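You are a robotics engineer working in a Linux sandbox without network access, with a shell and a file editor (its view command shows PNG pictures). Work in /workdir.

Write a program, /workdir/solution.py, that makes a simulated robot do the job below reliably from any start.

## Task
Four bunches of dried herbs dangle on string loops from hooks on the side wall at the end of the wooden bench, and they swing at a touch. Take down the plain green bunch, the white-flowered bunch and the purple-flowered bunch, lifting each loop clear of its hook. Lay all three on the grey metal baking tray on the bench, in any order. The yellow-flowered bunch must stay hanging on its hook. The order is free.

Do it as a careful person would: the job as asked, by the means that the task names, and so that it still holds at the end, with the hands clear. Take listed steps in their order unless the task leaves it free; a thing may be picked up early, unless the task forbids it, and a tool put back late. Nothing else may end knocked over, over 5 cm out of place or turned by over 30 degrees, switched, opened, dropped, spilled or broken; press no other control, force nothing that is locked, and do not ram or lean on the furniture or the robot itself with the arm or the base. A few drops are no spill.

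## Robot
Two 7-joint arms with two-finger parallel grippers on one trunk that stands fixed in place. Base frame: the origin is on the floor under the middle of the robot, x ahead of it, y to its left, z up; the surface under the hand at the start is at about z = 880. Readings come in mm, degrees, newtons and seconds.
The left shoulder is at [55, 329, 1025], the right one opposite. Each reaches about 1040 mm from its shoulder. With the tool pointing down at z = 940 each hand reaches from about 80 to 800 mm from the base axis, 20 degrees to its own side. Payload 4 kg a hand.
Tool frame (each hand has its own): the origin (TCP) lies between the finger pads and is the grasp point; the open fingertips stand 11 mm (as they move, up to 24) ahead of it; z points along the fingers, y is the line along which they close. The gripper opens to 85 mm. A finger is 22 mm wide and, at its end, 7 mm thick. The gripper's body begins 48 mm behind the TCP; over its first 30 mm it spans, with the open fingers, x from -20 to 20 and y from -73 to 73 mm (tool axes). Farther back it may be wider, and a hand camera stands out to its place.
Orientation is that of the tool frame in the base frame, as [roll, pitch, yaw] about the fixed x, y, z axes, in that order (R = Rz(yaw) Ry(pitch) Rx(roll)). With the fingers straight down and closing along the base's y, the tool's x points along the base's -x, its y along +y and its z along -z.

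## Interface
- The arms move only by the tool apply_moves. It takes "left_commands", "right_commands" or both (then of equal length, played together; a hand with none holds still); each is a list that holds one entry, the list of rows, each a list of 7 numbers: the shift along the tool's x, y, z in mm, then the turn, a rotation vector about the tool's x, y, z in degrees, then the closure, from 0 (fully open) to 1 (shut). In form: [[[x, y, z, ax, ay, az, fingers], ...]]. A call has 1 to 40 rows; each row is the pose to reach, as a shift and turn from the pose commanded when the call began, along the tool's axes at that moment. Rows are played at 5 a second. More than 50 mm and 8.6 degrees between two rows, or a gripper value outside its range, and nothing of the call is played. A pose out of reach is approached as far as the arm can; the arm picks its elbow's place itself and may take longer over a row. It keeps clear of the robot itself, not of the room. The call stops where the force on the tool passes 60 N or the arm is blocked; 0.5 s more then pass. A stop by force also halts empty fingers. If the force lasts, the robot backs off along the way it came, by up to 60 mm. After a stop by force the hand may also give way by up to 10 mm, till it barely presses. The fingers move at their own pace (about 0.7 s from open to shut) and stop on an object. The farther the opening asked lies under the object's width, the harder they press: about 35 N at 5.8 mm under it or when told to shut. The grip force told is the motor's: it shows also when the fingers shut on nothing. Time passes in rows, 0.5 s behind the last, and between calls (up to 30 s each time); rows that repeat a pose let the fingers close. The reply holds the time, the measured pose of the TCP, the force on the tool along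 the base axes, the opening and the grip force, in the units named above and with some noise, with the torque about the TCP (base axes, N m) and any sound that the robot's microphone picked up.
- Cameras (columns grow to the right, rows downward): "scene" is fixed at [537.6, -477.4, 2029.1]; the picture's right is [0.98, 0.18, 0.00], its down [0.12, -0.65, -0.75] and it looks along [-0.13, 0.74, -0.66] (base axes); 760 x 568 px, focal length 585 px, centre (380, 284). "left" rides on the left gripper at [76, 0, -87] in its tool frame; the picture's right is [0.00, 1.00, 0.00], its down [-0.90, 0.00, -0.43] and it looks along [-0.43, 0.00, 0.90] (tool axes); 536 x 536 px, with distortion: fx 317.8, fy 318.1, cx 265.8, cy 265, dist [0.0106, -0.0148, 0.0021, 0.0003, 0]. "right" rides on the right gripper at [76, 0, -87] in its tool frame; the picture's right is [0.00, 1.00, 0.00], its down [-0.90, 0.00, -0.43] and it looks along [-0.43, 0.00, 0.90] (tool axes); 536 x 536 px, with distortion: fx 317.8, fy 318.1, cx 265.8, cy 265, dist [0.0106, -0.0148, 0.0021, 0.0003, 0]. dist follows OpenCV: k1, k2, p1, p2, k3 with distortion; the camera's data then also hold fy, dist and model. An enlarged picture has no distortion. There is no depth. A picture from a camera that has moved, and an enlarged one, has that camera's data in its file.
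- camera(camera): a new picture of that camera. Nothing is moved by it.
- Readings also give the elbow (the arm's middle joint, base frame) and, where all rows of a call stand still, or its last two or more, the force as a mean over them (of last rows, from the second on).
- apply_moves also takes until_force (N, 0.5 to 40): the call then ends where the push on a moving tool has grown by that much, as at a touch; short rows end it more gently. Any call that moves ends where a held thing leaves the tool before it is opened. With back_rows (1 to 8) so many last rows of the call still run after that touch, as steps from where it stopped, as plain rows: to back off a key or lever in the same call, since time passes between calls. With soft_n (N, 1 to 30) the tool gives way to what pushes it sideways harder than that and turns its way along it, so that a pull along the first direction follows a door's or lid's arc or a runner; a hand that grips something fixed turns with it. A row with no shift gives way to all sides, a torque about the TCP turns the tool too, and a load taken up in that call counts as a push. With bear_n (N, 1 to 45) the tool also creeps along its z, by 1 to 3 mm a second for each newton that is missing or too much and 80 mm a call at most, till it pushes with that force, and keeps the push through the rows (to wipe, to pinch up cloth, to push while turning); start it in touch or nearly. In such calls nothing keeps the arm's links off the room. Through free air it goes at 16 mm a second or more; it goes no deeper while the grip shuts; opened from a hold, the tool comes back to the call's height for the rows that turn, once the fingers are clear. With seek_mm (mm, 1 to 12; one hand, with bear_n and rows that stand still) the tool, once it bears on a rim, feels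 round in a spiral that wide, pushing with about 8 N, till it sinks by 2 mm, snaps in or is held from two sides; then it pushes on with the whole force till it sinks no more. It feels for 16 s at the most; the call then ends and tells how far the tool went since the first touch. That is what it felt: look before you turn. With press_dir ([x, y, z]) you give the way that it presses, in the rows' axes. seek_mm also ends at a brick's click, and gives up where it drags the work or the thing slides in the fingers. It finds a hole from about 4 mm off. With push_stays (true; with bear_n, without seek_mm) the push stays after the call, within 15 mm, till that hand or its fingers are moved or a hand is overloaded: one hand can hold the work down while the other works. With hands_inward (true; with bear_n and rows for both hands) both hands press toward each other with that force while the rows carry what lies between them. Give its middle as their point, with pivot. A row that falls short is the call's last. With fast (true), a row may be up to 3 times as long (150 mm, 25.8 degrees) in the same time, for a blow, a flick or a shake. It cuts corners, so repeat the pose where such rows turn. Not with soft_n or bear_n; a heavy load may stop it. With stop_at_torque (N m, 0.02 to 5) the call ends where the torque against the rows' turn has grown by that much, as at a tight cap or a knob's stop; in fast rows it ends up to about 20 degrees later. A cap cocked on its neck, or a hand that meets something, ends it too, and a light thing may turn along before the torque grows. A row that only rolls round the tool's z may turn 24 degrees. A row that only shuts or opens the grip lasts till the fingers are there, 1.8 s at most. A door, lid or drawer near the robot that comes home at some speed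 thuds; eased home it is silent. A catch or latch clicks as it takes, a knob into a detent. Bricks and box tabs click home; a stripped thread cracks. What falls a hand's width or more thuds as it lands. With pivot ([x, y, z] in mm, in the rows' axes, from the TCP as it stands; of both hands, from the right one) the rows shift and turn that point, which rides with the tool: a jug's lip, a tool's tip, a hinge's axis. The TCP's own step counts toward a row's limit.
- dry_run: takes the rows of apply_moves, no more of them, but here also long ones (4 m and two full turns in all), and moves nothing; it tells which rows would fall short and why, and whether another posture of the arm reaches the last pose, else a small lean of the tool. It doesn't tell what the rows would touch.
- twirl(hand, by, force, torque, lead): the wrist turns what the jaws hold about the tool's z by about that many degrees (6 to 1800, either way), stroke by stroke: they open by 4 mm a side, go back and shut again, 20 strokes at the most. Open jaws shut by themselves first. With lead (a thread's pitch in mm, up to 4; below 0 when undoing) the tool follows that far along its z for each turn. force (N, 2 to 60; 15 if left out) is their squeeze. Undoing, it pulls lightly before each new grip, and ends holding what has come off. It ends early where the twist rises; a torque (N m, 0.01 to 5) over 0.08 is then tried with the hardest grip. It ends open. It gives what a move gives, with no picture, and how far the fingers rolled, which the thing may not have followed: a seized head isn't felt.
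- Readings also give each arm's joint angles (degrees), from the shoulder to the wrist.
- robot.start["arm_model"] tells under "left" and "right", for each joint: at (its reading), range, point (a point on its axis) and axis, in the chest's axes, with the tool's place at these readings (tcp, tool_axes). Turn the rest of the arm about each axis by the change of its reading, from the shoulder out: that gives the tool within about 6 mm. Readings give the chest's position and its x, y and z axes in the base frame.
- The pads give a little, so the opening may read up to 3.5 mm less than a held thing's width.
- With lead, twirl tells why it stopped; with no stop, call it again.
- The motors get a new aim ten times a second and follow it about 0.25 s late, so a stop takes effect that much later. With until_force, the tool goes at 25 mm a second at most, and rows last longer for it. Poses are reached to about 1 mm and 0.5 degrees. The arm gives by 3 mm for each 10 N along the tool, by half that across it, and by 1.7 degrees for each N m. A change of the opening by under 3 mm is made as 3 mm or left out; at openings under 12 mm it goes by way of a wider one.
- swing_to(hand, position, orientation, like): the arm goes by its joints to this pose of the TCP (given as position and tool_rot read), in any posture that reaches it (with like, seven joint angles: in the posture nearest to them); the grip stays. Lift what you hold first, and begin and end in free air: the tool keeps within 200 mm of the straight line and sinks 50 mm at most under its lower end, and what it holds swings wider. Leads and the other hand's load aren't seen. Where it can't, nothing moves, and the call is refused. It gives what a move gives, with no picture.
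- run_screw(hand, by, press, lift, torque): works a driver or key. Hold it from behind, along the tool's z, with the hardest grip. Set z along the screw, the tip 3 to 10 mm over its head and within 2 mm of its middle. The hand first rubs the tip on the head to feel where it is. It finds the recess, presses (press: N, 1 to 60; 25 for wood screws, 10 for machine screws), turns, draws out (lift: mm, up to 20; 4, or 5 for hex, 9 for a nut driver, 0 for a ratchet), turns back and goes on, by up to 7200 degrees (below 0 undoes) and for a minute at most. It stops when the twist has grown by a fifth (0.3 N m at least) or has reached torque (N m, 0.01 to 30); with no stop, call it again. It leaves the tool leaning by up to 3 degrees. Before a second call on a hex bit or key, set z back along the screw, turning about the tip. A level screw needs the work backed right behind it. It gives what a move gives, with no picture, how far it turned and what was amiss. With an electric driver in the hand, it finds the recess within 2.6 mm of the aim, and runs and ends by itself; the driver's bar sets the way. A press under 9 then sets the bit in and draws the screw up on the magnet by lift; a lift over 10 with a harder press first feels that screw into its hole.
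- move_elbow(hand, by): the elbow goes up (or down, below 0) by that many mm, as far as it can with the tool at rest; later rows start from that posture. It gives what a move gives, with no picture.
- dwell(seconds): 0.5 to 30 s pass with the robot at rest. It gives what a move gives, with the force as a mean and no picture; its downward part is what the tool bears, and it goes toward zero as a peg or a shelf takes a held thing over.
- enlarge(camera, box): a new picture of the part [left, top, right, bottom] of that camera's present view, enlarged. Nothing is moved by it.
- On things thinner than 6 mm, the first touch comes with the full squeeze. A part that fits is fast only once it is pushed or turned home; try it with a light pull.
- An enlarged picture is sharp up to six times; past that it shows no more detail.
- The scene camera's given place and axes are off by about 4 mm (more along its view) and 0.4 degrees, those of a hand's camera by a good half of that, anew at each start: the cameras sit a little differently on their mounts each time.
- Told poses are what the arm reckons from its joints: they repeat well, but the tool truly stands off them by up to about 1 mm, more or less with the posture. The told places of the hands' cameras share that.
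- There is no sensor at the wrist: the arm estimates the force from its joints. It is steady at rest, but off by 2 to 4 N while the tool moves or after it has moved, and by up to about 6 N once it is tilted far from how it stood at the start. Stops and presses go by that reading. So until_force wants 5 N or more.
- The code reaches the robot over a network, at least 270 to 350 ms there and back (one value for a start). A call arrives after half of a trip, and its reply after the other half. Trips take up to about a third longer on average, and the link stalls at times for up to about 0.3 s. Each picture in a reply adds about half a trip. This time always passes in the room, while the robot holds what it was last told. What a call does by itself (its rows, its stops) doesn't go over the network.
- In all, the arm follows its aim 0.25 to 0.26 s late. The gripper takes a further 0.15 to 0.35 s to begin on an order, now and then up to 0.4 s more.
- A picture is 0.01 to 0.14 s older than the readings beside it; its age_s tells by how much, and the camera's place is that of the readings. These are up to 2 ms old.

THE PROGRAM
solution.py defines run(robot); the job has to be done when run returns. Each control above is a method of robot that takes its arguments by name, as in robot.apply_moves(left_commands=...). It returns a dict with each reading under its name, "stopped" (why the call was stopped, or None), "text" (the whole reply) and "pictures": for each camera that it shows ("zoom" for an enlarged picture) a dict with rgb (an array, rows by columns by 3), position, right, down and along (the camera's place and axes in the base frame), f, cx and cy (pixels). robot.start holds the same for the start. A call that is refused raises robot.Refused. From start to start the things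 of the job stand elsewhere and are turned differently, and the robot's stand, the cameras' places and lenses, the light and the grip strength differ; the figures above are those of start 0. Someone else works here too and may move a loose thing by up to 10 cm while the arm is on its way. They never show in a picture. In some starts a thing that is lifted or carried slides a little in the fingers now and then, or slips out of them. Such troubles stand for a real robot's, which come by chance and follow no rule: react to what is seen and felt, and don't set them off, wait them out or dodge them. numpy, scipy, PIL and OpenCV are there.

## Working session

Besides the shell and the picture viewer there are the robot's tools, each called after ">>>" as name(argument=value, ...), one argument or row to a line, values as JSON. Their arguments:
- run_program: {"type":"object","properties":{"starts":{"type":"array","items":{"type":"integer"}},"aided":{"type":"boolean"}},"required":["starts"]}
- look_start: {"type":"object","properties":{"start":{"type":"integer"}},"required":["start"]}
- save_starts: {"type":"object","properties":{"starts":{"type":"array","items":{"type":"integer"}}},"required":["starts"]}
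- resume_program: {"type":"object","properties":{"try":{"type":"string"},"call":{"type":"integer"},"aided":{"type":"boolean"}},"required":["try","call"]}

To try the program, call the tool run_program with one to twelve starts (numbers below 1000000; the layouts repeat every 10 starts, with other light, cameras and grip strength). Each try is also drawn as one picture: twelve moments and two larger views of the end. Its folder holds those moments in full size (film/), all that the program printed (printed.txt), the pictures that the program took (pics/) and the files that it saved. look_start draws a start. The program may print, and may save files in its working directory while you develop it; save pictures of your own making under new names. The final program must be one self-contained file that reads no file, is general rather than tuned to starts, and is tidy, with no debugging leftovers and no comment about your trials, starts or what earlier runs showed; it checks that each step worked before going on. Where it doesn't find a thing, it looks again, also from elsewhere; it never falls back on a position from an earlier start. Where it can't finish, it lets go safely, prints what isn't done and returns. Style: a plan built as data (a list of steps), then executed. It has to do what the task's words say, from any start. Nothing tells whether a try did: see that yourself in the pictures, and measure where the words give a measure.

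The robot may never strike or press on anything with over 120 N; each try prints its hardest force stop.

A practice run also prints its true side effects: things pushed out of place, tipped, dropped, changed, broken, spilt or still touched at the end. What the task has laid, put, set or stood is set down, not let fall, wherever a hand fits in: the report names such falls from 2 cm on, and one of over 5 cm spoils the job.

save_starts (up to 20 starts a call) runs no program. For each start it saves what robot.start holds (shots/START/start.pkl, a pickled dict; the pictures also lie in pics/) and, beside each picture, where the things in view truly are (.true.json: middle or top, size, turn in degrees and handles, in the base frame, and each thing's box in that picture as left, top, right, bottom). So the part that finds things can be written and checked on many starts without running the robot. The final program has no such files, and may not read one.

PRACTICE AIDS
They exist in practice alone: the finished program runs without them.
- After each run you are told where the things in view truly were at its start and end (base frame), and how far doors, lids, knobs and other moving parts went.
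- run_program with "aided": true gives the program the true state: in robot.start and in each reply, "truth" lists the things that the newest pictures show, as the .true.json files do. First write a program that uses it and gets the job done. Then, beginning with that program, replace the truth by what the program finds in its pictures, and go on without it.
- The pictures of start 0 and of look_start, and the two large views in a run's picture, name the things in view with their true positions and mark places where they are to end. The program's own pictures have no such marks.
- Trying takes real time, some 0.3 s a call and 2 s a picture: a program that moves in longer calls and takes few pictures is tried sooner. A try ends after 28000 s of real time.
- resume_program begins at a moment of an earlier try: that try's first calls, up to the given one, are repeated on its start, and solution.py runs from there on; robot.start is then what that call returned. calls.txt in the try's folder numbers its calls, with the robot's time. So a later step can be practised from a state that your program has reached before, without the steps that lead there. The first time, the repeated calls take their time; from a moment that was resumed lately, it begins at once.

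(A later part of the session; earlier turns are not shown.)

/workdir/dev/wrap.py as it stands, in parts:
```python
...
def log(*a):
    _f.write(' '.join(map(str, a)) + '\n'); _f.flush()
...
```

>>> run_program(
  starts=[0,1,2,3,4,5,6,7,8,9],
  aided=true,
)

```text
start 0: the program ran to its end; ended at 250 s after 91 calls; force stops 0; side effects: none; picture: runs/016_start0/film.png
truly, at the start (base frame, mm): dried mint bunch middle [190.0, 780.0, 1295.0], turned 0.0 degrees; baking tray middle [453.0, 290.0, 889.0], turned -83.0 degrees; dried yarrow bunch middle [320.0, 780.0, 1295.0], turned 0.0 degrees; dried oregano bunch middle [450.0, 780.0, 1295.0], turned 0.0 degrees; dried tansy bunch middle [580.0, 780.0, 1295.0], turned 0.0 degrees; pitter plunger middle [400.0, -390.0, 1045.0], slid to -0.0 (shut 0.0, open 36.0); cherry pitter middle [407.0, -390.0, 942.0], turned -90.0 degrees; cherry middle [329.0, -284.0, 894.0], turned -6.0 degrees; cherry middle [342.0, -268.0, 894.0], turned 86.0 degrees; cherry middle [316.0, -269.0, 894.0], turned -103.0 degrees; cherry middle [328.0, -252.0, 894.0], turned 176.0 degrees; cherry saucer middle [330.0, -270.0, 888.0], turned -90.0 degrees; jar steriliser lid middle [618.0, -100.0, 1104.0], turned to -0.0 degrees (shut 0.0, open 92.0); washed jar middle [330.0, -50.0, 939.0], turned -90.0 degrees; jar steriliser switch middle [474.0, -72.0, 914.0], turned to -12.0 degrees (shut -12.0, open 12.0); jar steriliser middle [621.0, -100.0, 985.0], turned -90.0 degrees
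truly, at the end (base frame, mm): dried mint bunch middle [378.0, 289.0, 909.0], turned 0.0 degrees; baking tray middle [453.0, 290.0, 889.0], turned -83.0 degrees; dried yarrow bunch middle [452.0, 296.0, 909.0], turned 10.0 degrees; dried oregano bunch middle [526.0, 306.0, 909.0], turned 14.0 degrees; dried tansy bunch middle [580.0, 780.0, 1295.0], turned 0.0 degrees; pitter plunger middle [400.0, -390.0, 1045.0], slid to -0.0 (shut 0.0, open 36.0); cherry pitter middle [407.0, -390.0, 942.0], turned -90.0 degrees; cherry middle [329.0, -284.0, 894.0], turned -6.0 degrees; cherry middle [342.0, -268.0, 894.0], turned 86.0 degrees; cherry middle [316.0, -269.0, 894.0], turned -103.0 degrees; cherry middle [328.0, -252.0, 894.0], turned 176.0 degrees; cherry saucer middle [330.0, -270.0, 888.0], turned -90.0 degrees; capper ram middle [700.0, 230.0, 1154.0], slid to 0.0 (shut 0.0, open 35.0); jar steriliser lid middle [618.0, -100.0, 1104.0], turned to -0.0 degrees (shut 0.0, open 92.0); washed jar middle [330.0, -50.0, 939.0], turned -90.0 degrees; jar steriliser switch middle [474.0, -72.0, 914.0], turned to -12.0 degrees (shut -12.0, open 12.0)
truly, parts that move: pitter plunger slides from 0 (shut) to 36 (open) mm: -0 at the start, -0 to -0 on the way, -0 at the end; jar steriliser lid turns from 0 (shut) to 92 (open) degrees: -0 at the start, -0 to -0 on the way, -0 at the end; jar steriliser switch turns from -12 (shut) to 12 (open) degrees: -12 at the start, -12 to -12 on the way, -12 at the end; capper ram slides from 0 (shut) to 35 (open) mm: 0 at the start, 0 to 0 on the way, 0 at the end; capper lever turns from 0 (shut) to 85 (open) degrees: -0 at the start, -0 to -0 on the way, -0 at the end; seamer lever turns from 0 (shut) to 85 (open) degrees: -0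 at the start, -0 to -0 on the way, -0 at the end; seamer ram slides from 0 (shut) to 40 (open) mm: 0 at the start, 0 to 0 on the way, 0 at the end
Done: three bunches lie on the tray and the yellow one still hangs.

start 1: the program ran to its end; ended at 347 s after 133 calls; force stops 0; side effects: none; picture: runs/016_start1/film.png
truly, at the start (base frame, mm): dried mint bunch middle [190.0, 680.0, 1295.0], turned 0.0 degrees; baking tray middle [361.0, 325.0, 889.0], turned 98.0 degrees; dried yarrow bunch middle [320.0, 680.0, 1295.0], turned 0.0 degrees; dried oregano bunch middle [450.0, 680.0, 1295.0], turned 0.0 degrees; dried tansy bunch middle [580.0, 680.0, 1295.0], turned 0.0 degrees; pitter plunger middle [400.0, -490.0, 1045.0], slid to -0.0 (shut 0.0, open 36.0); cherry middle [342.0, -368.0, 894.0], turned 86.0 degrees; cherry middle [328.0, -352.0, 894.0], turned 176.0 degrees; cherry middle [329.0, -384.0, 894.0], turned -6.0 degrees; cherry middle [316.0, -369.0, 894.0], turned -103.0 degrees; cherry saucer middle [330.0, -370.0, 888.0], turned -90.0 degrees; cherry pitter middle [407.0, -490.0, 942.0], turned -90.0 degrees; washed jar middle [330.0, -150.0, 939.0], turned -90.0 degrees; jar steriliser lid middle [618.0, -200.0, 1104.0], turned to -0.0 degrees (shut 0.0, open 92.0); jar steriliser switch middle [474.0, -172.0, 914.0], turned to -12.0 degrees (shut -12.0, open 12.0); seamer ram middle [640.0, 531.0, 1060.0], slid to 0.0 (shut 0.0, open 40.0)
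truly, at the end (base frame, mm): dried mint bunch middle [305.0, 320.0, 909.0], turned 1.0 degrees; baking tray middle [361.0, 325.0, 889.0], turned 98.0 degrees; dried yarrow bunch middle [368.0, 331.0, 909.0], turned 9.0 degrees; dried oregano bunch middle [432.0, 343.0, 909.0], turned 16.0 degrees; dried tansy bunch middle [580.0, 680.0, 1295.0], turned 0.0 degrees; pitter plunger middle [400.0, -490.0, 1045.0], slid to -0.0 (shut 0.0, open 36.0); cherry middle [342.0, -368.0, 894.0], turned 86.0 degrees; cherry middle [328.0, -352.0, 894.0], turned 176.0 degrees; cherry middle [329.0, -384.0, 894.0], turned -6.0 degrees; cherry middle [316.0, -369.0, 894.0], turned -103.0 degrees; cherry saucer middle [330.0, -370.0, 888.0], turned -90.0 degrees; cherry pitter middle [407.0, -490.0, 942.0], turned -90.0 degrees; washed jar middle [330.0, -150.0, 939.0], turned -90.0 degrees; jar steriliser lid middle [618.0, -200.0, 1104.0], turned to -0.0 degrees (shut 0.0, open 92.0); jar steriliser switch middle [474.0, -172.0, 914.0], turned to -12.0 degrees (shut -12.0, open 12.0); jar steriliser middle [621.0, -200.0, 985.0], turned -90.0 degrees
truly, parts that move: pitter plunger slides from 0 (shut) to 36 (open) mm: -0 at the start, -0 to -0 on the way, -0 at the end; jar steriliser lid turns from 0 (shut) to 92 (open) degrees: -0 at the start, -0 to -0 on the way, -0 at the end; jar steriliser switch turns from -12 (shut) to 12 (open) degrees: -12 at the start, -12 to -12 on the way, -12 at the end; seamer ram slides from 0 (shut) to 40 (open) mm: 0 at the start, 0 to 0 on the way, 0 at the end; seamer lever turns from 0 (shut) to 85 (open) degrees: -0 at the start, -0 to -0 on the way, -0 at the end
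unhook: the loop caught on its hook
unhook: the loop caught on its hook
Done: three bunches lie on the tray and the yellow one still hangs.

start 2: the program ran to its end; ended at 404 s after 141 calls; force stops 0; side effects: none; picture: runs/016_start2/film.png
truly, at the start (base frame, mm): dried mint bunch middle [140.0, 780.0, 1295.0], turned 0.0 degrees; baking tray middle [320.0, 349.0, 889.0], turned 2.0 degrees; dried yarrow bunch middle [270.0, 780.0, 1295.0], turned 0.0 degrees; dried oregano bunch middle [400.0, 780.0, 1295.0], turned 0.0 degrees; dried tansy bunch middle [530.0, 780.0, 1295.0], turned 0.0 degrees; pitter plunger middle [350.0, -390.0, 1045.0], slid to -0.0 (shut 0.0, open 36.0); cherry pitter middle [357.0, -390.0, 942.0], turned -90.0 degrees; cherry middle [292.0, -268.0, 894.0], turned 86.0 degrees; cherry middle [279.0, -284.0, 894.0], turned -6.0 degrees; cherry middle [266.0, -269.0, 894.0], turned -103.0 degrees; cherry middle [278.0, -252.0, 894.0], turned 176.0 degrees; cherry saucer middle [280.0, -270.0, 888.0], turned -90.0 degrees; seamer ram middle [590.0, 504.0, 1060.0], slid to 0.0 (shut 0.0, open 40.0); seamer lever middle [620.0, 464.0, 1218.0], turned to -0.0 degrees (shut 0.0, open 85.0); capper ram middle [650.0, 230.0, 1154.0], slid to 0.0 (shut 0.0, open 35.0); jar steriliser lid middle [568.0, -100.0, 1104.0], turned to -0.0 degrees (shut 0.0, open 92.0)
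truly, at the end (base frame, mm): dried mint bunch middle [323.0, 407.0, 909.0], turned -95.0 degrees; baking tray middle [320.0, 349.0, 889.0], turned 2.0 degrees; dried yarrow bunch middle [326.0, 341.0, 909.0], turned -87.0 degrees; dried oregano bunch middle [330.0, 275.0, 909.0], turned -81.0 degrees; dried tansy bunch middle [529.0, 783.0, 1295.0], turned 3.0 degrees; pitter plunger middle [350.0, -390.0, 1045.0], slid to -0.0 (shut 0.0, open 36.0); cherry pitter middle [357.0, -390.0, 942.0], turned -90.0 degrees; cherry middle [292.0, -268.0, 894.0], turned 86.0 degrees; cherry middle [279.0, -284.0, 894.0], turned -6.0 degrees; cherry middle [266.0, -269.0, 894.0], turned -103.0 degrees; cherry middle [278.0, -252.0, 894.0], turned 176.0 degrees; cherry saucer middle [280.0, -270.0, 888.0], turned -90.0 degrees; seamer lever middle [620.0, 464.0, 1218.0], turned to -0.0 degrees (shut 0.0, open 85.0); jar steriliser lid middle [568.0, -100.0, 1104.0], turned to -0.0 degrees (shut 0.0, open 92.0); seamer ram middle [590.0, 504.0, 1060.0], slid to 0.0 (shut 0.0, open 40.0); capper ram middle [650.0, 230.0, 1154.0], slid to 0.0 (shut 0.0, open 35.0)
truly, parts that move: pitter plunger slides from 0 (shut) to 36 (open) mm: -0 at the start, -0 to -0 on the way, -0 at the end; seamer ram slides from 0 (shut) to 40 (open) mm: 0 at the start, 0 to 0 on the way, 0 at the end; seamer lever turns from 0 (shut) to 85 (open) degrees: -0 at the start, -0 to -0 on the way, -0 at the end; capper ram slides from 0 (shut) to 35 (open) mm: 0 at the start, 0 to 0 on the way, 0 at the end; jar steriliser lid turns from 0 (shut) to 92 (open) degrees: -0 at the start, -0 to -0 on the way, -0 at the end; capper lever turns from 0 (shut) to 85 (open) degrees: -0 at the start, -0 to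 -0 on the way, -0 at the end; jar steriliser switch turns from -12 (shut) to 12 (open) degrees: -12 at the start, -12 to -12 on the way, -12 at the end; seamer crank turns from 0 (shut) to 360 (open) degrees: -0 at the start, -0 to -0 on the way, -0 at the end
carry_to_hub: there is no bunch in the fingers
Done: three bunches lie on the tray and the yellow one still hangs.

start 3: the program ran to its end; ended at 465 s after 169 calls; force stops 0; side effects: none; picture: runs/016_start3/film.png
truly, at the start (base frame, mm): dried mint bunch middle [190.0, 680.0, 1295.0], turned 0.0 degrees; baking tray middle [410.0, 219.0, 889.0], turned 61.0 degrees; dried yarrow bunch middle [320.0, 680.0, 1295.0], turned 0.0 degrees; dried oregano bunch middle [450.0, 680.0, 1295.0], turned 0.0 degrees; dried tansy bunch middle [580.0, 680.0, 1295.0], turned 0.0 degrees; pitter plunger middle [400.0, -490.0, 1045.0], slid to -0.0 (shut 0.0, open 36.0); cherry middle [342.0, -368.0, 894.0], turned 86.0 degrees; cherry middle [328.0, -352.0, 894.0], turned 176.0 degrees; cherry middle [329.0, -384.0, 894.0], turned -6.0 degrees; cherry middle [316.0, -369.0, 894.0], turned -103.0 degrees; cherry saucer middle [330.0, -370.0, 888.0], turned -90.0 degrees; cherry pitter middle [407.0, -490.0, 942.0], turned -90.0 degrees; washed jar middle [330.0, -150.0, 939.0], turned -90.0 degrees; jar steriliser lid middle [618.0, -200.0, 1104.0], turned to -0.0 degrees (shut 0.0, open 92.0); jar steriliser switch middle [474.0, -172.0, 914.0], turned to -12.0 degrees (shut -12.0, open 12.0); jar steriliser middle [621.0, -200.0, 985.0], turned -90.0 degrees
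truly, at the end (base frame, mm): dried mint bunch middle [350.0, 253.0, 910.0], turned -37.0 degrees; baking tray middle [410.0, 219.0, 889.0], turned 61.0 degrees; dried yarrow bunch middle [415.0, 229.0, 914.0], turned 147.0 degrees; dried oregano bunch middle [471.0, 185.0, 909.0], turned -22.0 degrees; dried tansy bunch middle [580.0, 680.0, 1295.0], turned 0.0 degrees; pitter plunger middle [400.0, -490.0, 1045.0], slid to -0.0 (shut 0.0, open 36.0); cherry middle [342.0, -368.0, 894.0], turned 86.0 degrees; cherry middle [328.0, -352.0, 894.0], turned 176.0 degrees; cherry middle [329.0, -384.0, 894.0], turned -6.0 degrees; cherry middle [316.0, -369.0, 894.0], turned -103.0 degrees; cherry saucer middle [330.0, -370.0, 888.0], turned -90.0 degrees; cherry pitter middle [407.0, -490.0, 942.0], turned -90.0 degrees; washed jar middle [330.0, -150.0, 939.0], turned -90.0 degrees; jar steriliser lid middle [618.0, -200.0, 1104.0], turned to -0.0 degrees (shut 0.0, open 92.0); jar steriliser switch middle [474.0, -172.0, 914.0], turned to -12.0 degrees (shut -12.0, open 12.0); capper ram middle [700.0, 130.0, 1154.0], slid to 0.0 (shut 0.0, open 35.0)
truly, parts that move: pitter plunger slides from 0 (shut) to 36 (open) mm: -0 at the start, -0 to -0 on the way, -0 at the end; jar steriliser lid turns from 0 (shut) to 92 (open) degrees: -0 at the start, -0 to -0 on the way, -0 at the end; jar steriliser switch turns from -12 (shut) to 12 (open) degrees: -12 at the start, -12 to -12 on the way, -12 at the end; seamer lever turns from 0 (shut) to 85 (open) degrees: -0 at the start, -0 to -0 on the way, -0 at the end; capper ram slides from 0 (shut) to 35 (open) mm: 0 at the start, 0 to 0 on the way, 0 at the end; seamer ram slides from 0 (shut) to 40 (open) mm: 0 at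 the start, 0 to 0 on the way, 0 at the end; seamer crank turns from 0 (shut) to 360 (open) degrees: -0 at the start, -0 to -0 on the way, -0 at the end
unhook: there is no bunch in the fingers
pick_up: the hand cannot get at the fallen bunch
Done: three bunches lie on the tray and the yellow one still hangs.

start 4: the program ran to its end; ended at 262 s after 95 calls; force stops 0; side effects: none; picture: runs/016_start4/film.png
truly, at the start (base frame, mm): dried mint bunch middle [140.0, 680.0, 1295.0], turned 0.0 degrees; baking tray middle [296.0, 510.0, 889.0], turned 88.0 degrees; dried yarrow bunch middle [270.0, 680.0, 1295.0], turned 0.0 degrees; dried oregano bunch middle [400.0, 680.0, 1295.0], turned 0.0 degrees; dried tansy bunch middle [530.0, 680.0, 1295.0], turned 0.0 degrees; pitter plunger middle [350.0, -490.0, 1045.0], slid to -0.0 (shut 0.0, open 36.0); jar steriliser lid middle [568.0, -200.0, 1104.0], turned to -0.0 degrees (shut 0.0, open 92.0); cherry middle [292.0, -368.0, 894.0], turned 86.0 degrees; cherry pitter middle [357.0, -490.0, 942.0], turned -90.0 degrees; cherry middle [278.0, -352.0, 894.0], turned 176.0 degrees; cherry middle [279.0, -384.0, 894.0], turned -6.0 degrees; cherry middle [266.0, -369.0, 894.0], turned -103.0 degrees; cherry saucer middle [280.0, -370.0, 888.0], turned -90.0 degrees; jar steriliser switch middle [424.0, -172.0, 914.0], turned to -12.0 degrees (shut -12.0, open 12.0); washed jar middle [280.0, -150.0, 939.0], turned -90.0 degrees; jar steriliser middle [571.0, -200.0, 985.0], turned -90.0 degrees
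truly, at the end (base frame, mm): dried mint bunch middle [223.0, 520.0, 909.0], turned -8.0 degrees; baking tray middle [296.0, 510.0, 889.0], turned 88.0 degrees; dried yarrow bunch middle [294.0, 514.0, 909.0], turned 1.0 degrees; dried oregano bunch middle [371.0, 510.0, 909.0], turned 4.0 degrees; dried tansy bunch middle [530.0, 680.0, 1295.0], turned 0.0 degrees; pitter plunger middle [350.0, -490.0, 1045.0], slid to -0.0 (shut 0.0, open 36.0); jar steriliser lid middle [568.0, -200.0, 1104.0], turned to -0.0 degrees (shut 0.0, open 92.0); cherry middle [292.0, -368.0, 894.0], turned 86.0 degrees; cherry pitter middle [357.0, -490.0, 942.0], turned -90.0 degrees; cherry middle [278.0, -352.0, 894.0], turned 176.0 degrees; cherry middle [279.0, -384.0, 894.0], turned -6.0 degrees; cherry middle [266.0, -369.0, 894.0], turned -103.0 degrees; cherry saucer middle [280.0, -370.0, 888.0], turned -90.0 degrees; jar steriliser switch middle [424.0, -172.0, 914.0], turned to -12.0 degrees (shut -12.0, open 12.0); seamer lever middle [620.0, 546.0, 1218.0], turned to -0.0 degrees (shut 0.0, open 85.0); washed jar middle [280.0, -150.0, 939.0], turned -90.0 degrees
truly, parts that move: pitter plunger slides from 0 (shut) to 36 (open) mm: -0 at the start, -0 to -0 on the way, -0 at the end; jar steriliser lid turns from 0 (shut) to 92 (open) degrees: -0 at the start, -0 to -0 on the way, -0 at the end; jar steriliser switch turns from -12 (shut) to 12 (open) degrees: -12 at the start, -12 to -12 on the way, -12 at the end; seamer lever turns from 0 (shut) to 85 (open) degrees: -0 at the start, -0 to -0 on the way, -0 at the end; seamer ram slides from 0 (shut) to 40 (open) mm: 0 at the start, 0 to 0 on the way, 0 at the end
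Done: three bunches lie on the tray and the yellow one still hangs.

start 5: the program ran to its end; ended at 254 s after 93 calls; force stops 0; side effects: none; picture: runs/016_start5/film.png
truly, at the start (base frame, mm): dried mint bunch middle [240.0, 730.0, 1295.0], turned 0.0 degrees; baking tray middle [423.0, 364.0, 889.0], turned 88.0 degrees; dried yarrow bunch middle [370.0, 730.0, 1295.0], turned 0.0 degrees; dried oregano bunch middle [500.0, 730.0, 1295.0], turned 0.0 degrees; dried tansy bunch middle [630.0, 730.0, 1295.0], turned 0.0 degrees; pitter plunger middle [450.0, -440.0, 1045.0], slid to -0.0 (shut 0.0, open 36.0); cherry middle [379.0, -334.0, 894.0], turned -6.0 degrees; cherry middle [366.0, -319.0, 894.0], turned -103.0 degrees; cherry middle [392.0, -318.0, 894.0], turned 86.0 degrees; cherry middle [378.0, -302.0, 894.0], turned 176.0 degrees; cherry saucer middle [380.0, -320.0, 888.0], turned -90.0 degrees; cherry pitter middle [457.0, -440.0, 942.0], turned -90.0 degrees; washed jar middle [380.0, -100.0, 939.0], turned -90.0 degrees; jar steriliser switch middle [524.0, -122.0, 914.0], turned to -12.0 degrees (shut -12.0, open 12.0); jar steriliser lid middle [668.0, -150.0, 1104.0], turned to -0.0 degrees (shut 0.0, open 92.0); washed jar middle [380.0, 0.0, 939.0], turned -90.0 degrees
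truly, at the end (base frame, mm): dried mint bunch middle [350.0, 375.0, 909.0], turned -12.0 degrees; baking tray middle [423.0, 364.0, 889.0], turned 88.0 degrees; dried yarrow bunch middle [420.0, 370.0, 909.0], turned -7.0 degrees; dried oregano bunch middle [492.0, 369.0, 909.0], turned 4.0 degrees; dried tansy bunch middle [630.0, 730.0, 1295.0], turned 0.0 degrees; pitter plunger middle [450.0, -440.0, 1045.0], slid to -0.0 (shut 0.0, open 36.0); cherry middle [379.0, -334.0, 894.0], turned -6.0 degrees; cherry middle [366.0, -319.0, 894.0], turned -103.0 degrees; cherry middle [392.0, -318.0, 894.0], turned 86.0 degrees; cherry middle [378.0, -302.0, 894.0], turned 176.0 degrees; cherry saucer middle [380.0, -320.0, 888.0], turned -90.0 degrees; cherry pitter middle [457.0, -440.0, 942.0], turned -90.0 degrees; washed jar middle [380.0, -100.0, 939.0], turned -90.0 degrees; jar steriliser switch middle [524.0, -122.0, 914.0], turned to -12.0 degrees (shut -12.0, open 12.0); seamer lever middle [720.0, 503.0, 1218.0], turned to -0.0 degrees (shut 0.0, open 85.0); jar steriliser lid middle [668.0, -150.0, 1104.0], turned to -0.0 degrees (shut 0.0, open 92.0)
truly, parts that move: pitter plunger slides from 0 (shut) to 36 (open) mm: -0 at the start, -0 to -0 on the way, -0 at the end; jar steriliser switch turns from -12 (shut) to 12 (open) degrees: -12 at the start, -12 to -12 on the way, -12 at the end; jar steriliser lid turns from 0 (shut) to 92 (open) degrees: -0 at the start, -0 to -0 on the way, -0 at the end; seamer lever turns from 0 (shut) to 85 (open) degrees: -0 at the start, -0 to -0 on the way, -0 at the end; seamer ram slides from 0 (shut) to 40 (open) mm: 0 at the start, 0 to 0 on the way, 0 at the end
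Done: three bunches lie on the tray and the yellow one still hangs.

start 6: the program ran to its end; ended at 250 s after 97 calls; force stops 0; side effects: none; picture: runs/016_start6/film.png
truly, at the start (base frame, mm): dried mint bunch middle [240.0, 780.0, 1295.0], turned 0.0 degrees; baking tray middle [382.0, 330.0, 889.0], turned -90.0 degrees; dried yarrow bunch middle [370.0, 780.0, 1295.0], turned 0.0 degrees; dried oregano bunch middle [500.0, 780.0, 1295.0], turned 0.0 degrees; dried tansy bunch middle [630.0, 780.0, 1295.0], turned 0.0 degrees; pitter plunger middle [450.0, -390.0, 1045.0], slid to -0.0 (shut 0.0, open 36.0); cherry pitter middle [457.0, -390.0, 942.0], turned -90.0 degrees; cherry middle [379.0, -284.0, 894.0], turned -6.0 degrees; cherry middle [366.0, -269.0, 894.0], turned -103.0 degrees; cherry middle [392.0, -268.0, 894.0], turned 86.0 degrees; cherry middle [378.0, -252.0, 894.0], turned 176.0 degrees; cherry saucer middle [380.0, -270.0, 888.0], turned -90.0 degrees; washed jar middle [380.0, -50.0, 939.0], turned -90.0 degrees; jar steriliser switch middle [524.0, -72.0, 914.0], turned to -12.0 degrees (shut -12.0, open 12.0); jar steriliser lid middle [668.0, -100.0, 1104.0], turned to -0.0 degrees (shut 0.0, open 92.0); jar steriliser middle [671.0, -100.0, 985.0], turned -90.0 degrees
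truly, at the end (base frame, mm): dried mint bunch middle [309.0, 339.0, 909.0], turned -8.0 degrees; baking tray middle [382.0, 330.0, 889.0], turned -90.0 degrees; dried yarrow bunch middle [377.0, 336.0, 909.0], turned 2.0 degrees; dried oregano bunch middle [454.0, 337.0, 909.0], turned 6.0 degrees; dried tansy bunch middle [630.0, 780.0, 1295.0], turned 0.0 degrees; pitter plunger middle [450.0, -390.0, 1045.0], slid to -0.0 (shut 0.0, open 36.0); cherry pitter middle [457.0, -390.0, 942.0], turned -90.0 degrees; cherry middle [379.0, -284.0, 894.0], turned -6.0 degrees; cherry middle [366.0, -269.0, 894.0], turned -103.0 degrees; cherry middle [392.0, -268.0, 894.0], turned 86.0 degrees; cherry middle [378.0, -252.0, 894.0], turned 176.0 degrees; cherry saucer middle [380.0, -270.0, 888.0], turned -90.0 degrees; seamer lever middle [652.0, 494.0, 1218.0], turned to -0.0 degrees (shut 0.0, open 85.0); seamer ram middle [622.0, 534.0, 1060.0], slid to 0.0 (shut 0.0, open 40.0); washed jar middle [380.0, -50.0, 939.0], turned -90.0 degrees; jar steriliser switch middle [524.0, -72.0, 914.0], turned to -12.0 degrees (shut -12.0, open 12.0)
truly, parts that move: pitter plunger slides from 0 (shut) to 36 (open) mm: -0 at the start, -0 to -0 on the way, -0 at the end; jar steriliser switch turns from -12 (shut) to 12 (open) degrees: -12 at the start, -12 to -12 on the way, -12 at the end; jar steriliser lid turns from 0 (shut) to 92 (open) degrees: -0 at the start, -0 to -0 on the way, -0 at the end; seamer lever turns from 0 (shut) to 85 (open) degrees: -0 at the start, -0 to -0 on the way, -0 at the end; seamer ram slides from 0 (shut) to 40 (open) mm: 0 at the start, 0 to 0 on the way, 0 at the end; capper ram slides from 0 (shut) to 35 (open) mm: 0 at the start, 0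 to 0 on the way, 0 at the end; medicine cupboard door turns from 0 (shut) to 105 (open) degrees: 0 at the start, 0 to 0 on the way, 0 at the end
Done: three bunches lie on the tray and the yellow one still hangs.

start 7: the program ran to its end; ended at 267 s after 97 calls; force stops 0; side effects: none; picture: runs/016_start7/film.png
truly, at the start (base frame, mm): dried mint bunch middle [140.0, 680.0, 1295.0], turned 0.0 degrees; baking tray middle [328.0, 467.0, 889.0], turned -84.0 degrees; dried yarrow bunch middle [270.0, 680.0, 1295.0], turned 0.0 degrees; dried oregano bunch middle [400.0, 680.0, 1295.0], turned 0.0 degrees; dried tansy bunch middle [530.0, 680.0, 1295.0], turned 0.0 degrees; pitter plunger middle [350.0, -490.0, 1045.0], slid to -0.0 (shut 0.0, open 36.0); jar steriliser lid middle [568.0, -200.0, 1104.0], turned to -0.0 degrees (shut 0.0, open 92.0); cherry middle [292.0, -368.0, 894.0], turned 86.0 degrees; cherry pitter middle [357.0, -490.0, 942.0], turned -90.0 degrees; cherry middle [278.0, -352.0, 894.0], turned 176.0 degrees; cherry middle [279.0, -384.0, 894.0], turned -6.0 degrees; cherry middle [266.0, -369.0, 894.0], turned -103.0 degrees; cherry saucer middle [280.0, -370.0, 888.0], turned -90.0 degrees; jar steriliser switch middle [424.0, -172.0, 914.0], turned to -12.0 degrees (shut -12.0, open 12.0); washed jar middle [280.0, -150.0, 939.0], turned -90.0 degrees; jar steriliser middle [571.0, -200.0, 985.0], turned -90.0 degrees
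truly, at the end (base frame, mm): dried mint bunch middle [254.0, 468.0, 909.0], turned -1.0 degrees; baking tray middle [328.0, 467.0, 889.0], turned -84.0 degrees; dried yarrow bunch middle [321.0, 472.0, 909.0], turned 7.0 degrees; dried oregano bunch middle [402.0, 483.0, 909.0], turned 13.0 degrees; dried tansy bunch middle [530.0, 680.0, 1295.0], turned 0.0 degrees; pitter plunger middle [350.0, -490.0, 1045.0], slid to -0.0 (shut 0.0, open 36.0); jar steriliser lid middle [568.0, -200.0, 1104.0], turned to -0.0 degrees (shut 0.0, open 92.0); cherry middle [292.0, -368.0, 894.0], turned 86.0 degrees; cherry pitter middle [357.0, -490.0, 942.0], turned -90.0 degrees; cherry middle [278.0, -352.0, 894.0], turned 176.0 degrees; cherry middle [279.0, -384.0, 894.0], turned -6.0 degrees; cherry middle [266.0, -369.0, 894.0], turned -103.0 degrees; cherry saucer middle [280.0, -370.0, 888.0], turned -90.0 degrees; jar steriliser switch middle [424.0, -172.0, 914.0], turned to -12.0 degrees (shut -12.0, open 12.0); seamer lever middle [620.0, 512.0, 1218.0], turned to -0.0 degrees (shut 0.0, open 85.0); washed jar middle [280.0, -150.0, 939.0], turned -90.0 degrees
truly, parts that move: pitter plunger slides from 0 (shut) to 36 (open) mm: -0 at the start, -0 to -0 on the way, -0 at the end; jar steriliser lid turns from 0 (shut) to 92 (open) degrees: -0 at the start, -0 to -0 on the way, -0 at the end; jar steriliser switch turns from -12 (shut) to 12 (open) degrees: -12 at the start, -12 to -12 on the way, -12 at the end; seamer lever turns from 0 (shut) to 85 (open) degrees: -0 at the start, -0 to -0 on the way, -0 at the end; seamer ram slides from 0 (shut) to 40 (open) mm: 0 at the start, 0 to 0 on the way, 0 at the end
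Done: three bunches lie on the tray and the yellow one still hangs.

start 8: the program ran to its end; ended at 309 s after 110 calls; force stops 0; side effects: none; picture: runs/016_start8/film.png
truly, at the start (base frame, mm): dried mint bunch middle [190.0, 730.0, 1295.0], turned 0.0 degrees; baking tray middle [362.0, 333.0, 889.0], turned 89.0 degrees; dried yarrow bunch middle [320.0, 730.0, 1295.0], turned 0.0 degrees; dried oregano bunch middle [450.0, 730.0, 1295.0], turned 0.0 degrees; dried tansy bunch middle [580.0, 730.0, 1295.0], turned 0.0 degrees; pitter plunger middle [400.0, -440.0, 1045.0], slid to -0.0 (shut 0.0, open 36.0); cherry pitter middle [407.0, -440.0, 942.0], turned -90.0 degrees; cherry middle [342.0, -318.0, 894.0], turned 86.0 degrees; cherry middle [329.0, -334.0, 894.0], turned -6.0 degrees; cherry middle [328.0, -302.0, 894.0], turned 176.0 degrees; cherry middle [316.0, -319.0, 894.0], turned -103.0 degrees; cherry saucer middle [330.0, -320.0, 888.0], turned -90.0 degrees; seamer ram middle [640.0, 443.0, 1060.0], slid to 0.0 (shut 0.0, open 40.0); jar steriliser lid middle [618.0, -150.0, 1104.0], turned to -0.0 degrees (shut 0.0, open 92.0); washed jar middle [330.0, -100.0, 939.0], turned -90.0 degrees; seamer lever middle [670.0, 403.0, 1218.0], turned to -0.0 degrees (shut 0.0, open 85.0)
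truly, at the end (base frame, mm): dried mint bunch middle [290.0, 337.0, 910.0], turned -10.0 degrees; baking tray middle [362.0, 333.0, 889.0], turned 89.0 degrees; dried yarrow bunch middle [357.0, 339.0, 909.0], turned -6.0 degrees; dried oregano bunch middle [425.0, 336.0, 909.0], turned 4.0 degrees; dried tansy bunch middle [580.0, 730.0, 1295.0], turned 0.0 degrees; pitter plunger middle [400.0, -440.0, 1045.0], slid to -0.0 (shut 0.0, open 36.0); cherry pitter middle [407.0, -440.0, 942.0], turned -90.0 degrees; cherry middle [342.0, -318.0, 894.0], turned 86.0 degrees; cherry middle [329.0, -334.0, 894.0], turned -6.0 degrees; cherry middle [328.0, -302.0, 894.0], turned 176.0 degrees; cherry middle [316.0, -319.0, 894.0], turned -103.0 degrees; cherry saucer middle [330.0, -320.0, 888.0], turned -90.0 degrees; jar steriliser lid middle [618.0, -150.0, 1104.0], turned to -0.0 degrees (shut 0.0, open 92.0); washed jar middle [330.0, -100.0, 939.0], turned -90.0 degrees; jar steriliser switch middle [474.0, -122.0, 914.0], turned to -12.0 degrees (shut -12.0, open 12.0); seamer lever middle [670.0, 403.0, 1218.0], turned to -0.0 degrees (shut 0.0, open 85.0)
truly, parts that move: pitter plunger slides from 0 (shut) to 36 (open) mm: -0 at the start, -0 to -0 on the way, -0 at the end; seamer ram slides from 0 (shut) to 40 (open) mm: 0 at the start, 0 to 0 on the way, 0 at the end; jar steriliser lid turns from 0 (shut) to 92 (open) degrees: -0 at the start, -0 to -0 on the way, -0 at the end; seamer lever turns from 0 (shut) to 85 (open) degrees: -0 at the start, -0 to -0 on the way, -0 at the end; jar steriliser switch turns from -12 (shut) to 12 (open) degrees: -12 at the start, -12 to -12 on the way, -12 at the end
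unhook: the loop caught on its hook
Done: three bunches lie on the tray and the yellow one still hangs.

start 9: the program ran to its end; ended at 246 s after 90 calls; force stops 0; side effects: none; picture: runs/016_start9/film.png
truly, at the start (base frame, mm): dried mint bunch middle [190.0, 780.0, 1295.0], turned 0.0 degrees; baking tray middle [365.0, 303.0, 889.0], turned -92.0 degrees; dried yarrow bunch middle [320.0, 780.0, 1295.0], turned 0.0 degrees; dried oregano bunch middle [450.0, 780.0, 1295.0], turned 0.0 degrees; dried tansy bunch middle [580.0, 780.0, 1295.0], turned 0.0 degrees; pitter plunger middle [400.0, -390.0, 1045.0], slid to -0.0 (shut 0.0, open 36.0); cherry pitter middle [407.0, -390.0, 942.0], turned -90.0 degrees; cherry middle [329.0, -284.0, 894.0], turned -6.0 degrees; cherry middle [342.0, -268.0, 894.0], turned 86.0 degrees; cherry middle [316.0, -269.0, 894.0], turned -103.0 degrees; cherry middle [328.0, -252.0, 894.0], turned 176.0 degrees; cherry saucer middle [330.0, -270.0, 888.0], turned -90.0 degrees; jar steriliser lid middle [618.0, -100.0, 1104.0], turned to -0.0 degrees (shut 0.0, open 92.0); washed jar middle [330.0, -50.0, 939.0], turned -90.0 degrees; jar steriliser switch middle [474.0, -72.0, 914.0], turned to -12.0 degrees (shut -12.0, open 12.0); jar steriliser middle [621.0, -100.0, 985.0], turned -90.0 degrees
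truly, at the end (base frame, mm): dried mint bunch middle [306.0, 307.0, 909.0], turned -11.0 degrees; baking tray middle [365.0, 303.0, 889.0], turned -92.0 degrees; dried yarrow bunch middle [372.0, 308.0, 909.0], turned -3.0 degrees; dried oregano bunch middle [435.0, 309.0, 909.0], turned 5.0 degrees; dried tansy bunch middle [580.0, 780.0, 1295.0], turned 0.0 degrees; pitter plunger middle [400.0, -390.0, 1045.0], slid to -0.0 (shut 0.0, open 36.0); cherry pitter middle [407.0, -390.0, 942.0], turned -90.0 degrees; cherry middle [329.0, -284.0, 894.0], turned -6.0 degrees; cherry middle [342.0, -268.0, 894.0], turned 86.0 degrees; cherry middle [316.0, -269.0, 894.0], turned -103.0 degrees; cherry middle [328.0, -252.0, 894.0], turned 176.0 degrees; cherry saucer middle [330.0, -270.0, 888.0], turned -90.0 degrees; jar steriliser lid middle [618.0, -100.0, 1104.0], turned to -0.0 degrees (shut 0.0, open 92.0); washed jar middle [330.0, -50.0, 939.0], turned -90.0 degrees; jar steriliser switch middle [474.0, -72.0, 914.0], turned to -12.0 degrees (shut -12.0, open 12.0); seamer lever middle [670.0, 541.0, 1218.0], turned to -0.0 degrees (shut 0.0, open 85.0)
truly, parts that move: pitter plunger slides from 0 (shut) to 36 (open) mm: -0 at the start, -0 to -0 on the way, -0 at the end; jar steriliser lid turns from 0 (shut) to 92 (open) degrees: -0 at the start, -0 to -0 on the way, -0 at the end; jar steriliser switch turns from -12 (shut) to 12 (open) degrees: -12 at the start, -12 to -12 on the way, -12 at the end; seamer lever turns from 0 (shut) to 85 (open) degrees: -0 at the start, -0 to -0 on the way, -0 at the end; capper lever turns from 0 (shut) to 85 (open) degrees: -0 at the start, -0 to -0 on the way, -0 at the end; capper ram slides from 0 (shut) to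 35 (open) mm: 0 at the start, 0 to 0 on the way, 0 at the end; seamer ram slides from 0 (shut) to 40 (open) mm: 0 at the start, 0 to 0 on the way, 0 at the end
Done: three bunches lie on the tray and the yellow one still hangs.
```

```bash
cd /workdir/runs && for s in 1 8; do echo "== $s"; grep -n -B14 FAILED 016_start$s/log.txt | cut -c1-210 | sed 's/ q \[[^]]*\] \[[^]]*\]//' ; done
```

```text
== 1
15-   swing 26.6 [360, 296, 1229] F [0, 0, 0] w 85.3 0.0 
16-   => [360. 321.] 98 slot 0 [] cpu 3.3
17-take_hold ('white',)
18-   swing 32.1 [330, 417, 1347] F [-5, 0, -1] w 85.3 0.1 
19-   apply 34.0 [320, 574, 1361] F [-3, 0, -2] w 85.3 0.0 
20-   pic 4 [361.0, 325.0] 98.0
21-   apply 37.1 [319, 672, 1361] F [-2, 0, 0] w 85.3 0.1 
22-   apply 40.5 [319, 671, 1361] F [-2, 0, 0] w 26.0 33.8 
23-unhook ('white',)
24-   apply 41.5 [319, 672, 1366] F [-2, 1, -2] w 27.3 2.0 stopped in row 1 (left hand): the held thing left the tool; the comman
25-   apply 43.6 [319, 672, 1366] F [-2, 1, -2] w 26.0 17.1 
26-   apply 45.2 [319, 671, 1390] F [-2, 0, -2] w 26.0 17.9 
27-   apply 47.2 [319, 671, 1362] F [-3, -1, 0] w 26.9 20.4 
28-   apply 49.2 [319, 672, 1361] F [-3, -1, -4] w 85.3 0.2 
29:   FAILED
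--
44-   => [359. 321.] 98 slot 0 [] cpu 1.4
45-take_hold ('white',)
46-   swing 80.5 [330, 418, 1347] F [-2, -1, -1] w 85.3 0.1 
47-   apply 83.1 [320, 574, 1362] F [-2, -1, -2] w 85.3 0.1 
48-   pic 8 [361.0, 325.0] 98.0
49-   apply 86.9 [320, 676, 1359] F [-4, -1, -1] w 85.3 0.0 
50-   apply 88.9 [320, 676, 1359] F [-4, -1, -1] w 26.5 34.4 
51-unhook ('white',)
52-   apply 89.7 [320, 676, 1364] F [-2, -1, -3] w 26.5 0.1 stopped in row 1 (left hand): the held thing left the tool; the comman
53-   apply 91.8 [320, 676, 1364] F [-3, -1, -3] w 25.2 13.5 
54-   apply 93.7 [320, 676, 1364] F [-2, -1, -3] w 24.8 25.6 
55-   apply 95.2 [321, 676, 1388] F [-4, 0, -2] w 24.8 25.7 
56-   apply 97.4 [320, 676, 1364] F [-2, 0, -2] w 26.5 30.5 stopped in row 6 (left hand): the force on the tool changed by as much
57-   apply 99.7 [320, 676, 1364] F [-2, 0, -3] w 85.3 0.1 
58:   FAILED
== 8
46-   pic 7 yarrow:[362, 409, 900]/90/98 [362.0, 333.0] 89.0
47-   => [357. 330.] 89 slot 0 [([358.0, 409.0, 899.0], [0.0, 1.0, -0.0], 0)] cpu 4.5
48-take_hold ('purple',)
49-   swing 98.5 [330, 471, 1348] F [-2, -5, 0] w 84.7 0.1 
50-   apply 100.9 [445, 624, 1363] F [-1, -6, 0] w 84.7 0.1 
51-   pic 8 yarrow:[362, 409, 900]/90/98 [362.0, 333.0] 89.0
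52-   apply 104.0 [446, 725, 1361] F [-3, -5, 0] w 84.7 0.1 
53-   apply 106.0 [445, 725, 1362] F [-3, -6, 0] w 25.5 29.0 
54-unhook ('purple',)
55-   apply 107.0 [445, 724, 1367] F [-2, -4, -1] w 27.0 1.4 stopped in row 1 (left hand): the held thing left the tool; the comman
56-   apply 109.1 [445, 724, 1366] F [-2, -4, -1] w 25.5 17.2 
57-   apply 110.8 [445, 725, 1391] F [-2, -3, -1] w 25.5 16.4 
58-   apply 112.9 [445, 724, 1363] F [-2, -4, 5] w 26.2 19.5 
59-   apply 115.7 [445, 724, 1363] F [-2, -4, 1] w 84.7 0.0 
60:   FAILED
```

```bash
cd /workdir/runs && for s in 2 3; do echo "== $s"; grep -n -m1 -B12 FAILED 016_start$s/log.txt | cut -c1-250 | sed 's/ q \[[^]]*\] \[[^]]*\]//' ; done
```

```text
== 2
89-   pic 13 yarrow:[397, 352, 900]/2/99 oregano:[400, 290, 900]/12/98 [320.0, 349.0] 2.0
90-   apply 181.8 [138, 773, 1365] F [2, -1, 0] w 85.3 0.1 
91-   apply 184.1 [139, 773, 1365] F [2, -1, 0] w 26.5 0.1 
92-   apply 185.6 [139, 773, 1365] F [2, -1, 0] w 25.1 11.0 
93-   apply 187.2 [139, 773, 1365] F [2, -1, 0] w 25.1 15.5 
94-   apply 188.7 [139, 773, 1365] F [2, -1, 0] w 24.3 26.0 
95-unhook ('green',)
96-   apply 190.6 [139, 773, 1394] F [2, -1, -1] w 24.3 26.4 
97-   apply 195.9 [139, 695, 1353] F [1, 0, -1] w 24.3 25.6 
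98-carry_to_hub ()
99-   apply 198.8 [398, 599, 1234] F [2, 0, 0] w 13.5 0.1 stopped in row 11 (left hand): the held thing left the tool; the comma
100-   apply 200.5 [398, 599, 1234] F [2, 0, 0] w 11.9 0.0 
101:   FAILED
== 3
18-   swing 36.7 [330, 420, 1351] F [-3, 1, 1] w 85.2 0.1 
19-   apply 38.8 [320, 575, 1367] F [-1, 1, 0] w 85.2 0.0 
20-   pic 4 [410.0, 219.0] 61.0
21-   apply 42.0 [320, 675, 1363] F [-2, 2, 1] w 85.2 0.0 
22-   apply 44.1 [320, 675, 1364] F [-2, 2, 1] w 26.4 0.6 
23-   apply 46.0 [320, 675, 1364] F [-2, 2, 1] w 25.2 12.5 
24-   apply 47.8 [320, 675, 1364] F [-2, 2, 1] w 25.2 19.6 
25-   apply 49.2 [320, 675, 1364] F [-2, 2, 1] w 24.4 33.8 
26-unhook ('white',)
27-   apply 51.3 [320, 674, 1393] F [-2, 2, 0] w 24.4 33.7 
28-   apply 56.4 [319, 598, 1352] F [-3, 1, 2] w 13.6 0.0 stopped in row 22 (left hand): the held thing left the tool; the comma heard: thud, thud
29-   apply 58.2 [319, 598, 1352] F [-3, 1, 2] w 12.0 0.1 
30:   FAILED
```

```bash
cd /workdir/runs && cat > ../dev/grips.py <<'E'
import sys,re,glob
for d in sorted(glob.glob('/workdir/runs/'+sys.argv[1])):
    try: L=open(d+'/log.txt').read().split('\n')
    except: continue
    step='';out=[];cur=[]
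    for l in L:
        if l and not l.startswith(' '):
            if cur: out.append(step[0]+':'+' '.join(cur))
            step=l.split(' ')[0];cur=[]
        m=re.search(r'apply \S+ \[(.*?), (.*?), (.*?)\].* w (\S+) (\S+)',l)
        if m and step in sys.argv[2:] and float(m[4])<(40 if step=='take_hold' else 80) :
            if not cur: cur.append('z'+m[3])
            cur.append(f'{m[4]}/{float(m[5]):.0f}')
    if out: print(d.split('/')[-1],' | '.join(out))
E
python ../dev/grips.py '010*' take_hold; python ../dev/grips.py '016*' take_hold;  python ../dev/grips.py '01[3-6]*' pick_up
```

```text
010_start10 t:z1363 25.0/26 | t:z1364 24.3/25 | t:z1364 24.3/25
010_start11 t:z1363 25.2/20 | t:z1365 24.9/19 | t:z1365 24.9/20
010_start12 t:z1362 25.9/22 | t:z1364 25.1/20 | t:z1363 25.7/22
010_start13 t:z1367 23.9/16 23.9/26 | t:z1368 23.9/17 23.6/27 | t:z1368 23.9/17 23.6/26
010_start14 t:z1364 24.8/18 | t:z1364 24.8/21 | t:z1366 24.8/18
010_start15 t:z1361 25.5/24 | t:z1362 25.5/24 | t:z1362 25.5/24
010_start16 t:z1362 25.7/23 | t:z1364 25.0/22 | t:z1362 25.4/23
010_start17 t:z1369 23.2/20 | t:z1369 23.2/19 | t:z1367 23.7/22
010_start18 t:z1363 25.2/24 | t:z1365 24.8/23 | t:z1365 24.8/25
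010_start19 t:z1361 26.4/15 26.1/21 | t:z1363 25.7/13 25.1/21 | t:z1363 26.1/13 25.7/21
016_start0 t:z1363 26.9/2 25.7/15 25.0/31 | t:z1365 26.5/1 25.4/12 25.0/22 | t:z1365 26.5/1 25.4/14 25.0/26
016_start1 t:z1361 26.0/34 | t:z1359 26.5/34 | t:z1360 34.0/1 27.5/4 26.5/21 | t:z1360 27.5/4 26.5/19 25.6/37 | t:z1361 27.3/3 26.0/20 25.6/27
016_start2 t:z1364 26.5/1 25.7/11 25.1/15 24.8/26 | t:z1364 26.5/1 25.7/11 25.1/16 24.8/26 | t:z1365 26.5/0 25.1/11 25.1/16 24.3/26
016_start3 t:z1364 26.4/1 25.2/12 25.2/20 24.4/34 | t:z1366 26.8/0 25.2/10 24.4/19 24.0/33 | t:z1367 26.0/1 24.8/10 24.4/19 24.0/34
016_start4 t:z1366 26.5/0 24.8/10 24.5/22 | t:z1366 25.9/0 24.8/12 24.5/20 23.9/34 | t:z1366 25.9/0 24.8/10 24.5/22
016_start5 t:z1364 26.4/1 25.2/14 24.8/25 | t:z1363 26.8/1 25.2/16 24.4/25 | t:z1362 26.8/2 25.2/17 24.8/26
016_start6 t:z1364 26.8/1 26.0/9 25.5/12 25.3/20 25.3/20 | t:z1365 26.4/1 25.5/9 24.9/20 24.9/20 | t:z1364 26.4/1 25.5/7 24.9/19 24.9/19
016_start7 t:z1364 26.6/1 25.6/12 25.6/16 25.2/28 | t:z1366 26.3/0 25.6/9 25.2/15 24.5/27 | t:z1365 26.3/0 25.6/9 24.8/19 24.5/28
016_start8 t:z1361 27.7/2 25.8/20 25.5/35 | t:z1362 25.5/29 | t:z1361 27.7/3 27.7/2 25.8/18 25.5/34 | t:z1363 27.4/1 25.5/17 24.7/34
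016_start9 t:z1363 26.7/0 25.7/13 25.1/22 | t:z1364 26.7/0 25.7/12 24.8/24 | t:z1363 26.4/1 25.1/14 24.8/21 24.4/35
014_start1 p:z1146 49.1/0 49.1/0 30.4/18 29.6/30 29.6/30
014_start3 p:z1005 49.2/0 49.2/0 26.0/0 23.2/4 22.0/16 21.6/27 21.6/27
014_start6 p:z1023 49.3/0 49.3/0 26.4/0 22.9/2 22.0/11 22.0/16 21.6/16 | p:z1004 57.2/0 57.2/0 34.3/0 33.2/6 32.3/13 31.7/20 31.7/20 | p:z1024 48.8/0 48.8/0 26.0/0 24.0/3 23.1/13 22.9/21 22.9/20
014_start7 p:z1015 49.0/0 49.0/0 25.9/0 23.8/4 22.7/16 22.3/27 22.3/27 | p:z1032 49.3/0 49.3/0 25.9/0 24.8/8 24.1/17 23.8/27 23.8/28 | p:z1021 49.3/0 49.3/0 26.3/0 22.3/2 21.6/13 21.2/19 21.2/18
015_start12 p:z1071 66.7/0 66.7/0 47.2/8 45.1/22 44.8/20 | p:z1038 49.1/0 49.1/0 26.5/0 23.2/6 22.4/21 21.9/33 21.9/34
015_start3 p:z1042 49.2/0 49.2/0 26.4/0 23.2/5 22.0/20 21.6/34 20.8/21 | p:z1018 76.4/0 76.4/0 57.6/13 56.4/21 56.4/21
015_start7 p:z1024 49.0/0 49.0/0 25.9/0 22.0/27 22.7/3 22.0/14 21.6/22 21.6/22 | p:z1071 76.0/0 76.0/0 53.3/0 49.3/1 47.5/8 46.4/18 46.4/17 | p:z1150 49.3/0 49.3/0 29.9/12 29.2/18 25.6/18 25.2/28 25.2/28
016_start2 p:z1149 49.1/0 49.1/0 28.1/3 26.7/16 26.5/26 26.5/26
016_start3 p:z1001 76.0/0 76.4/2 57.6/16 57.6/16
```

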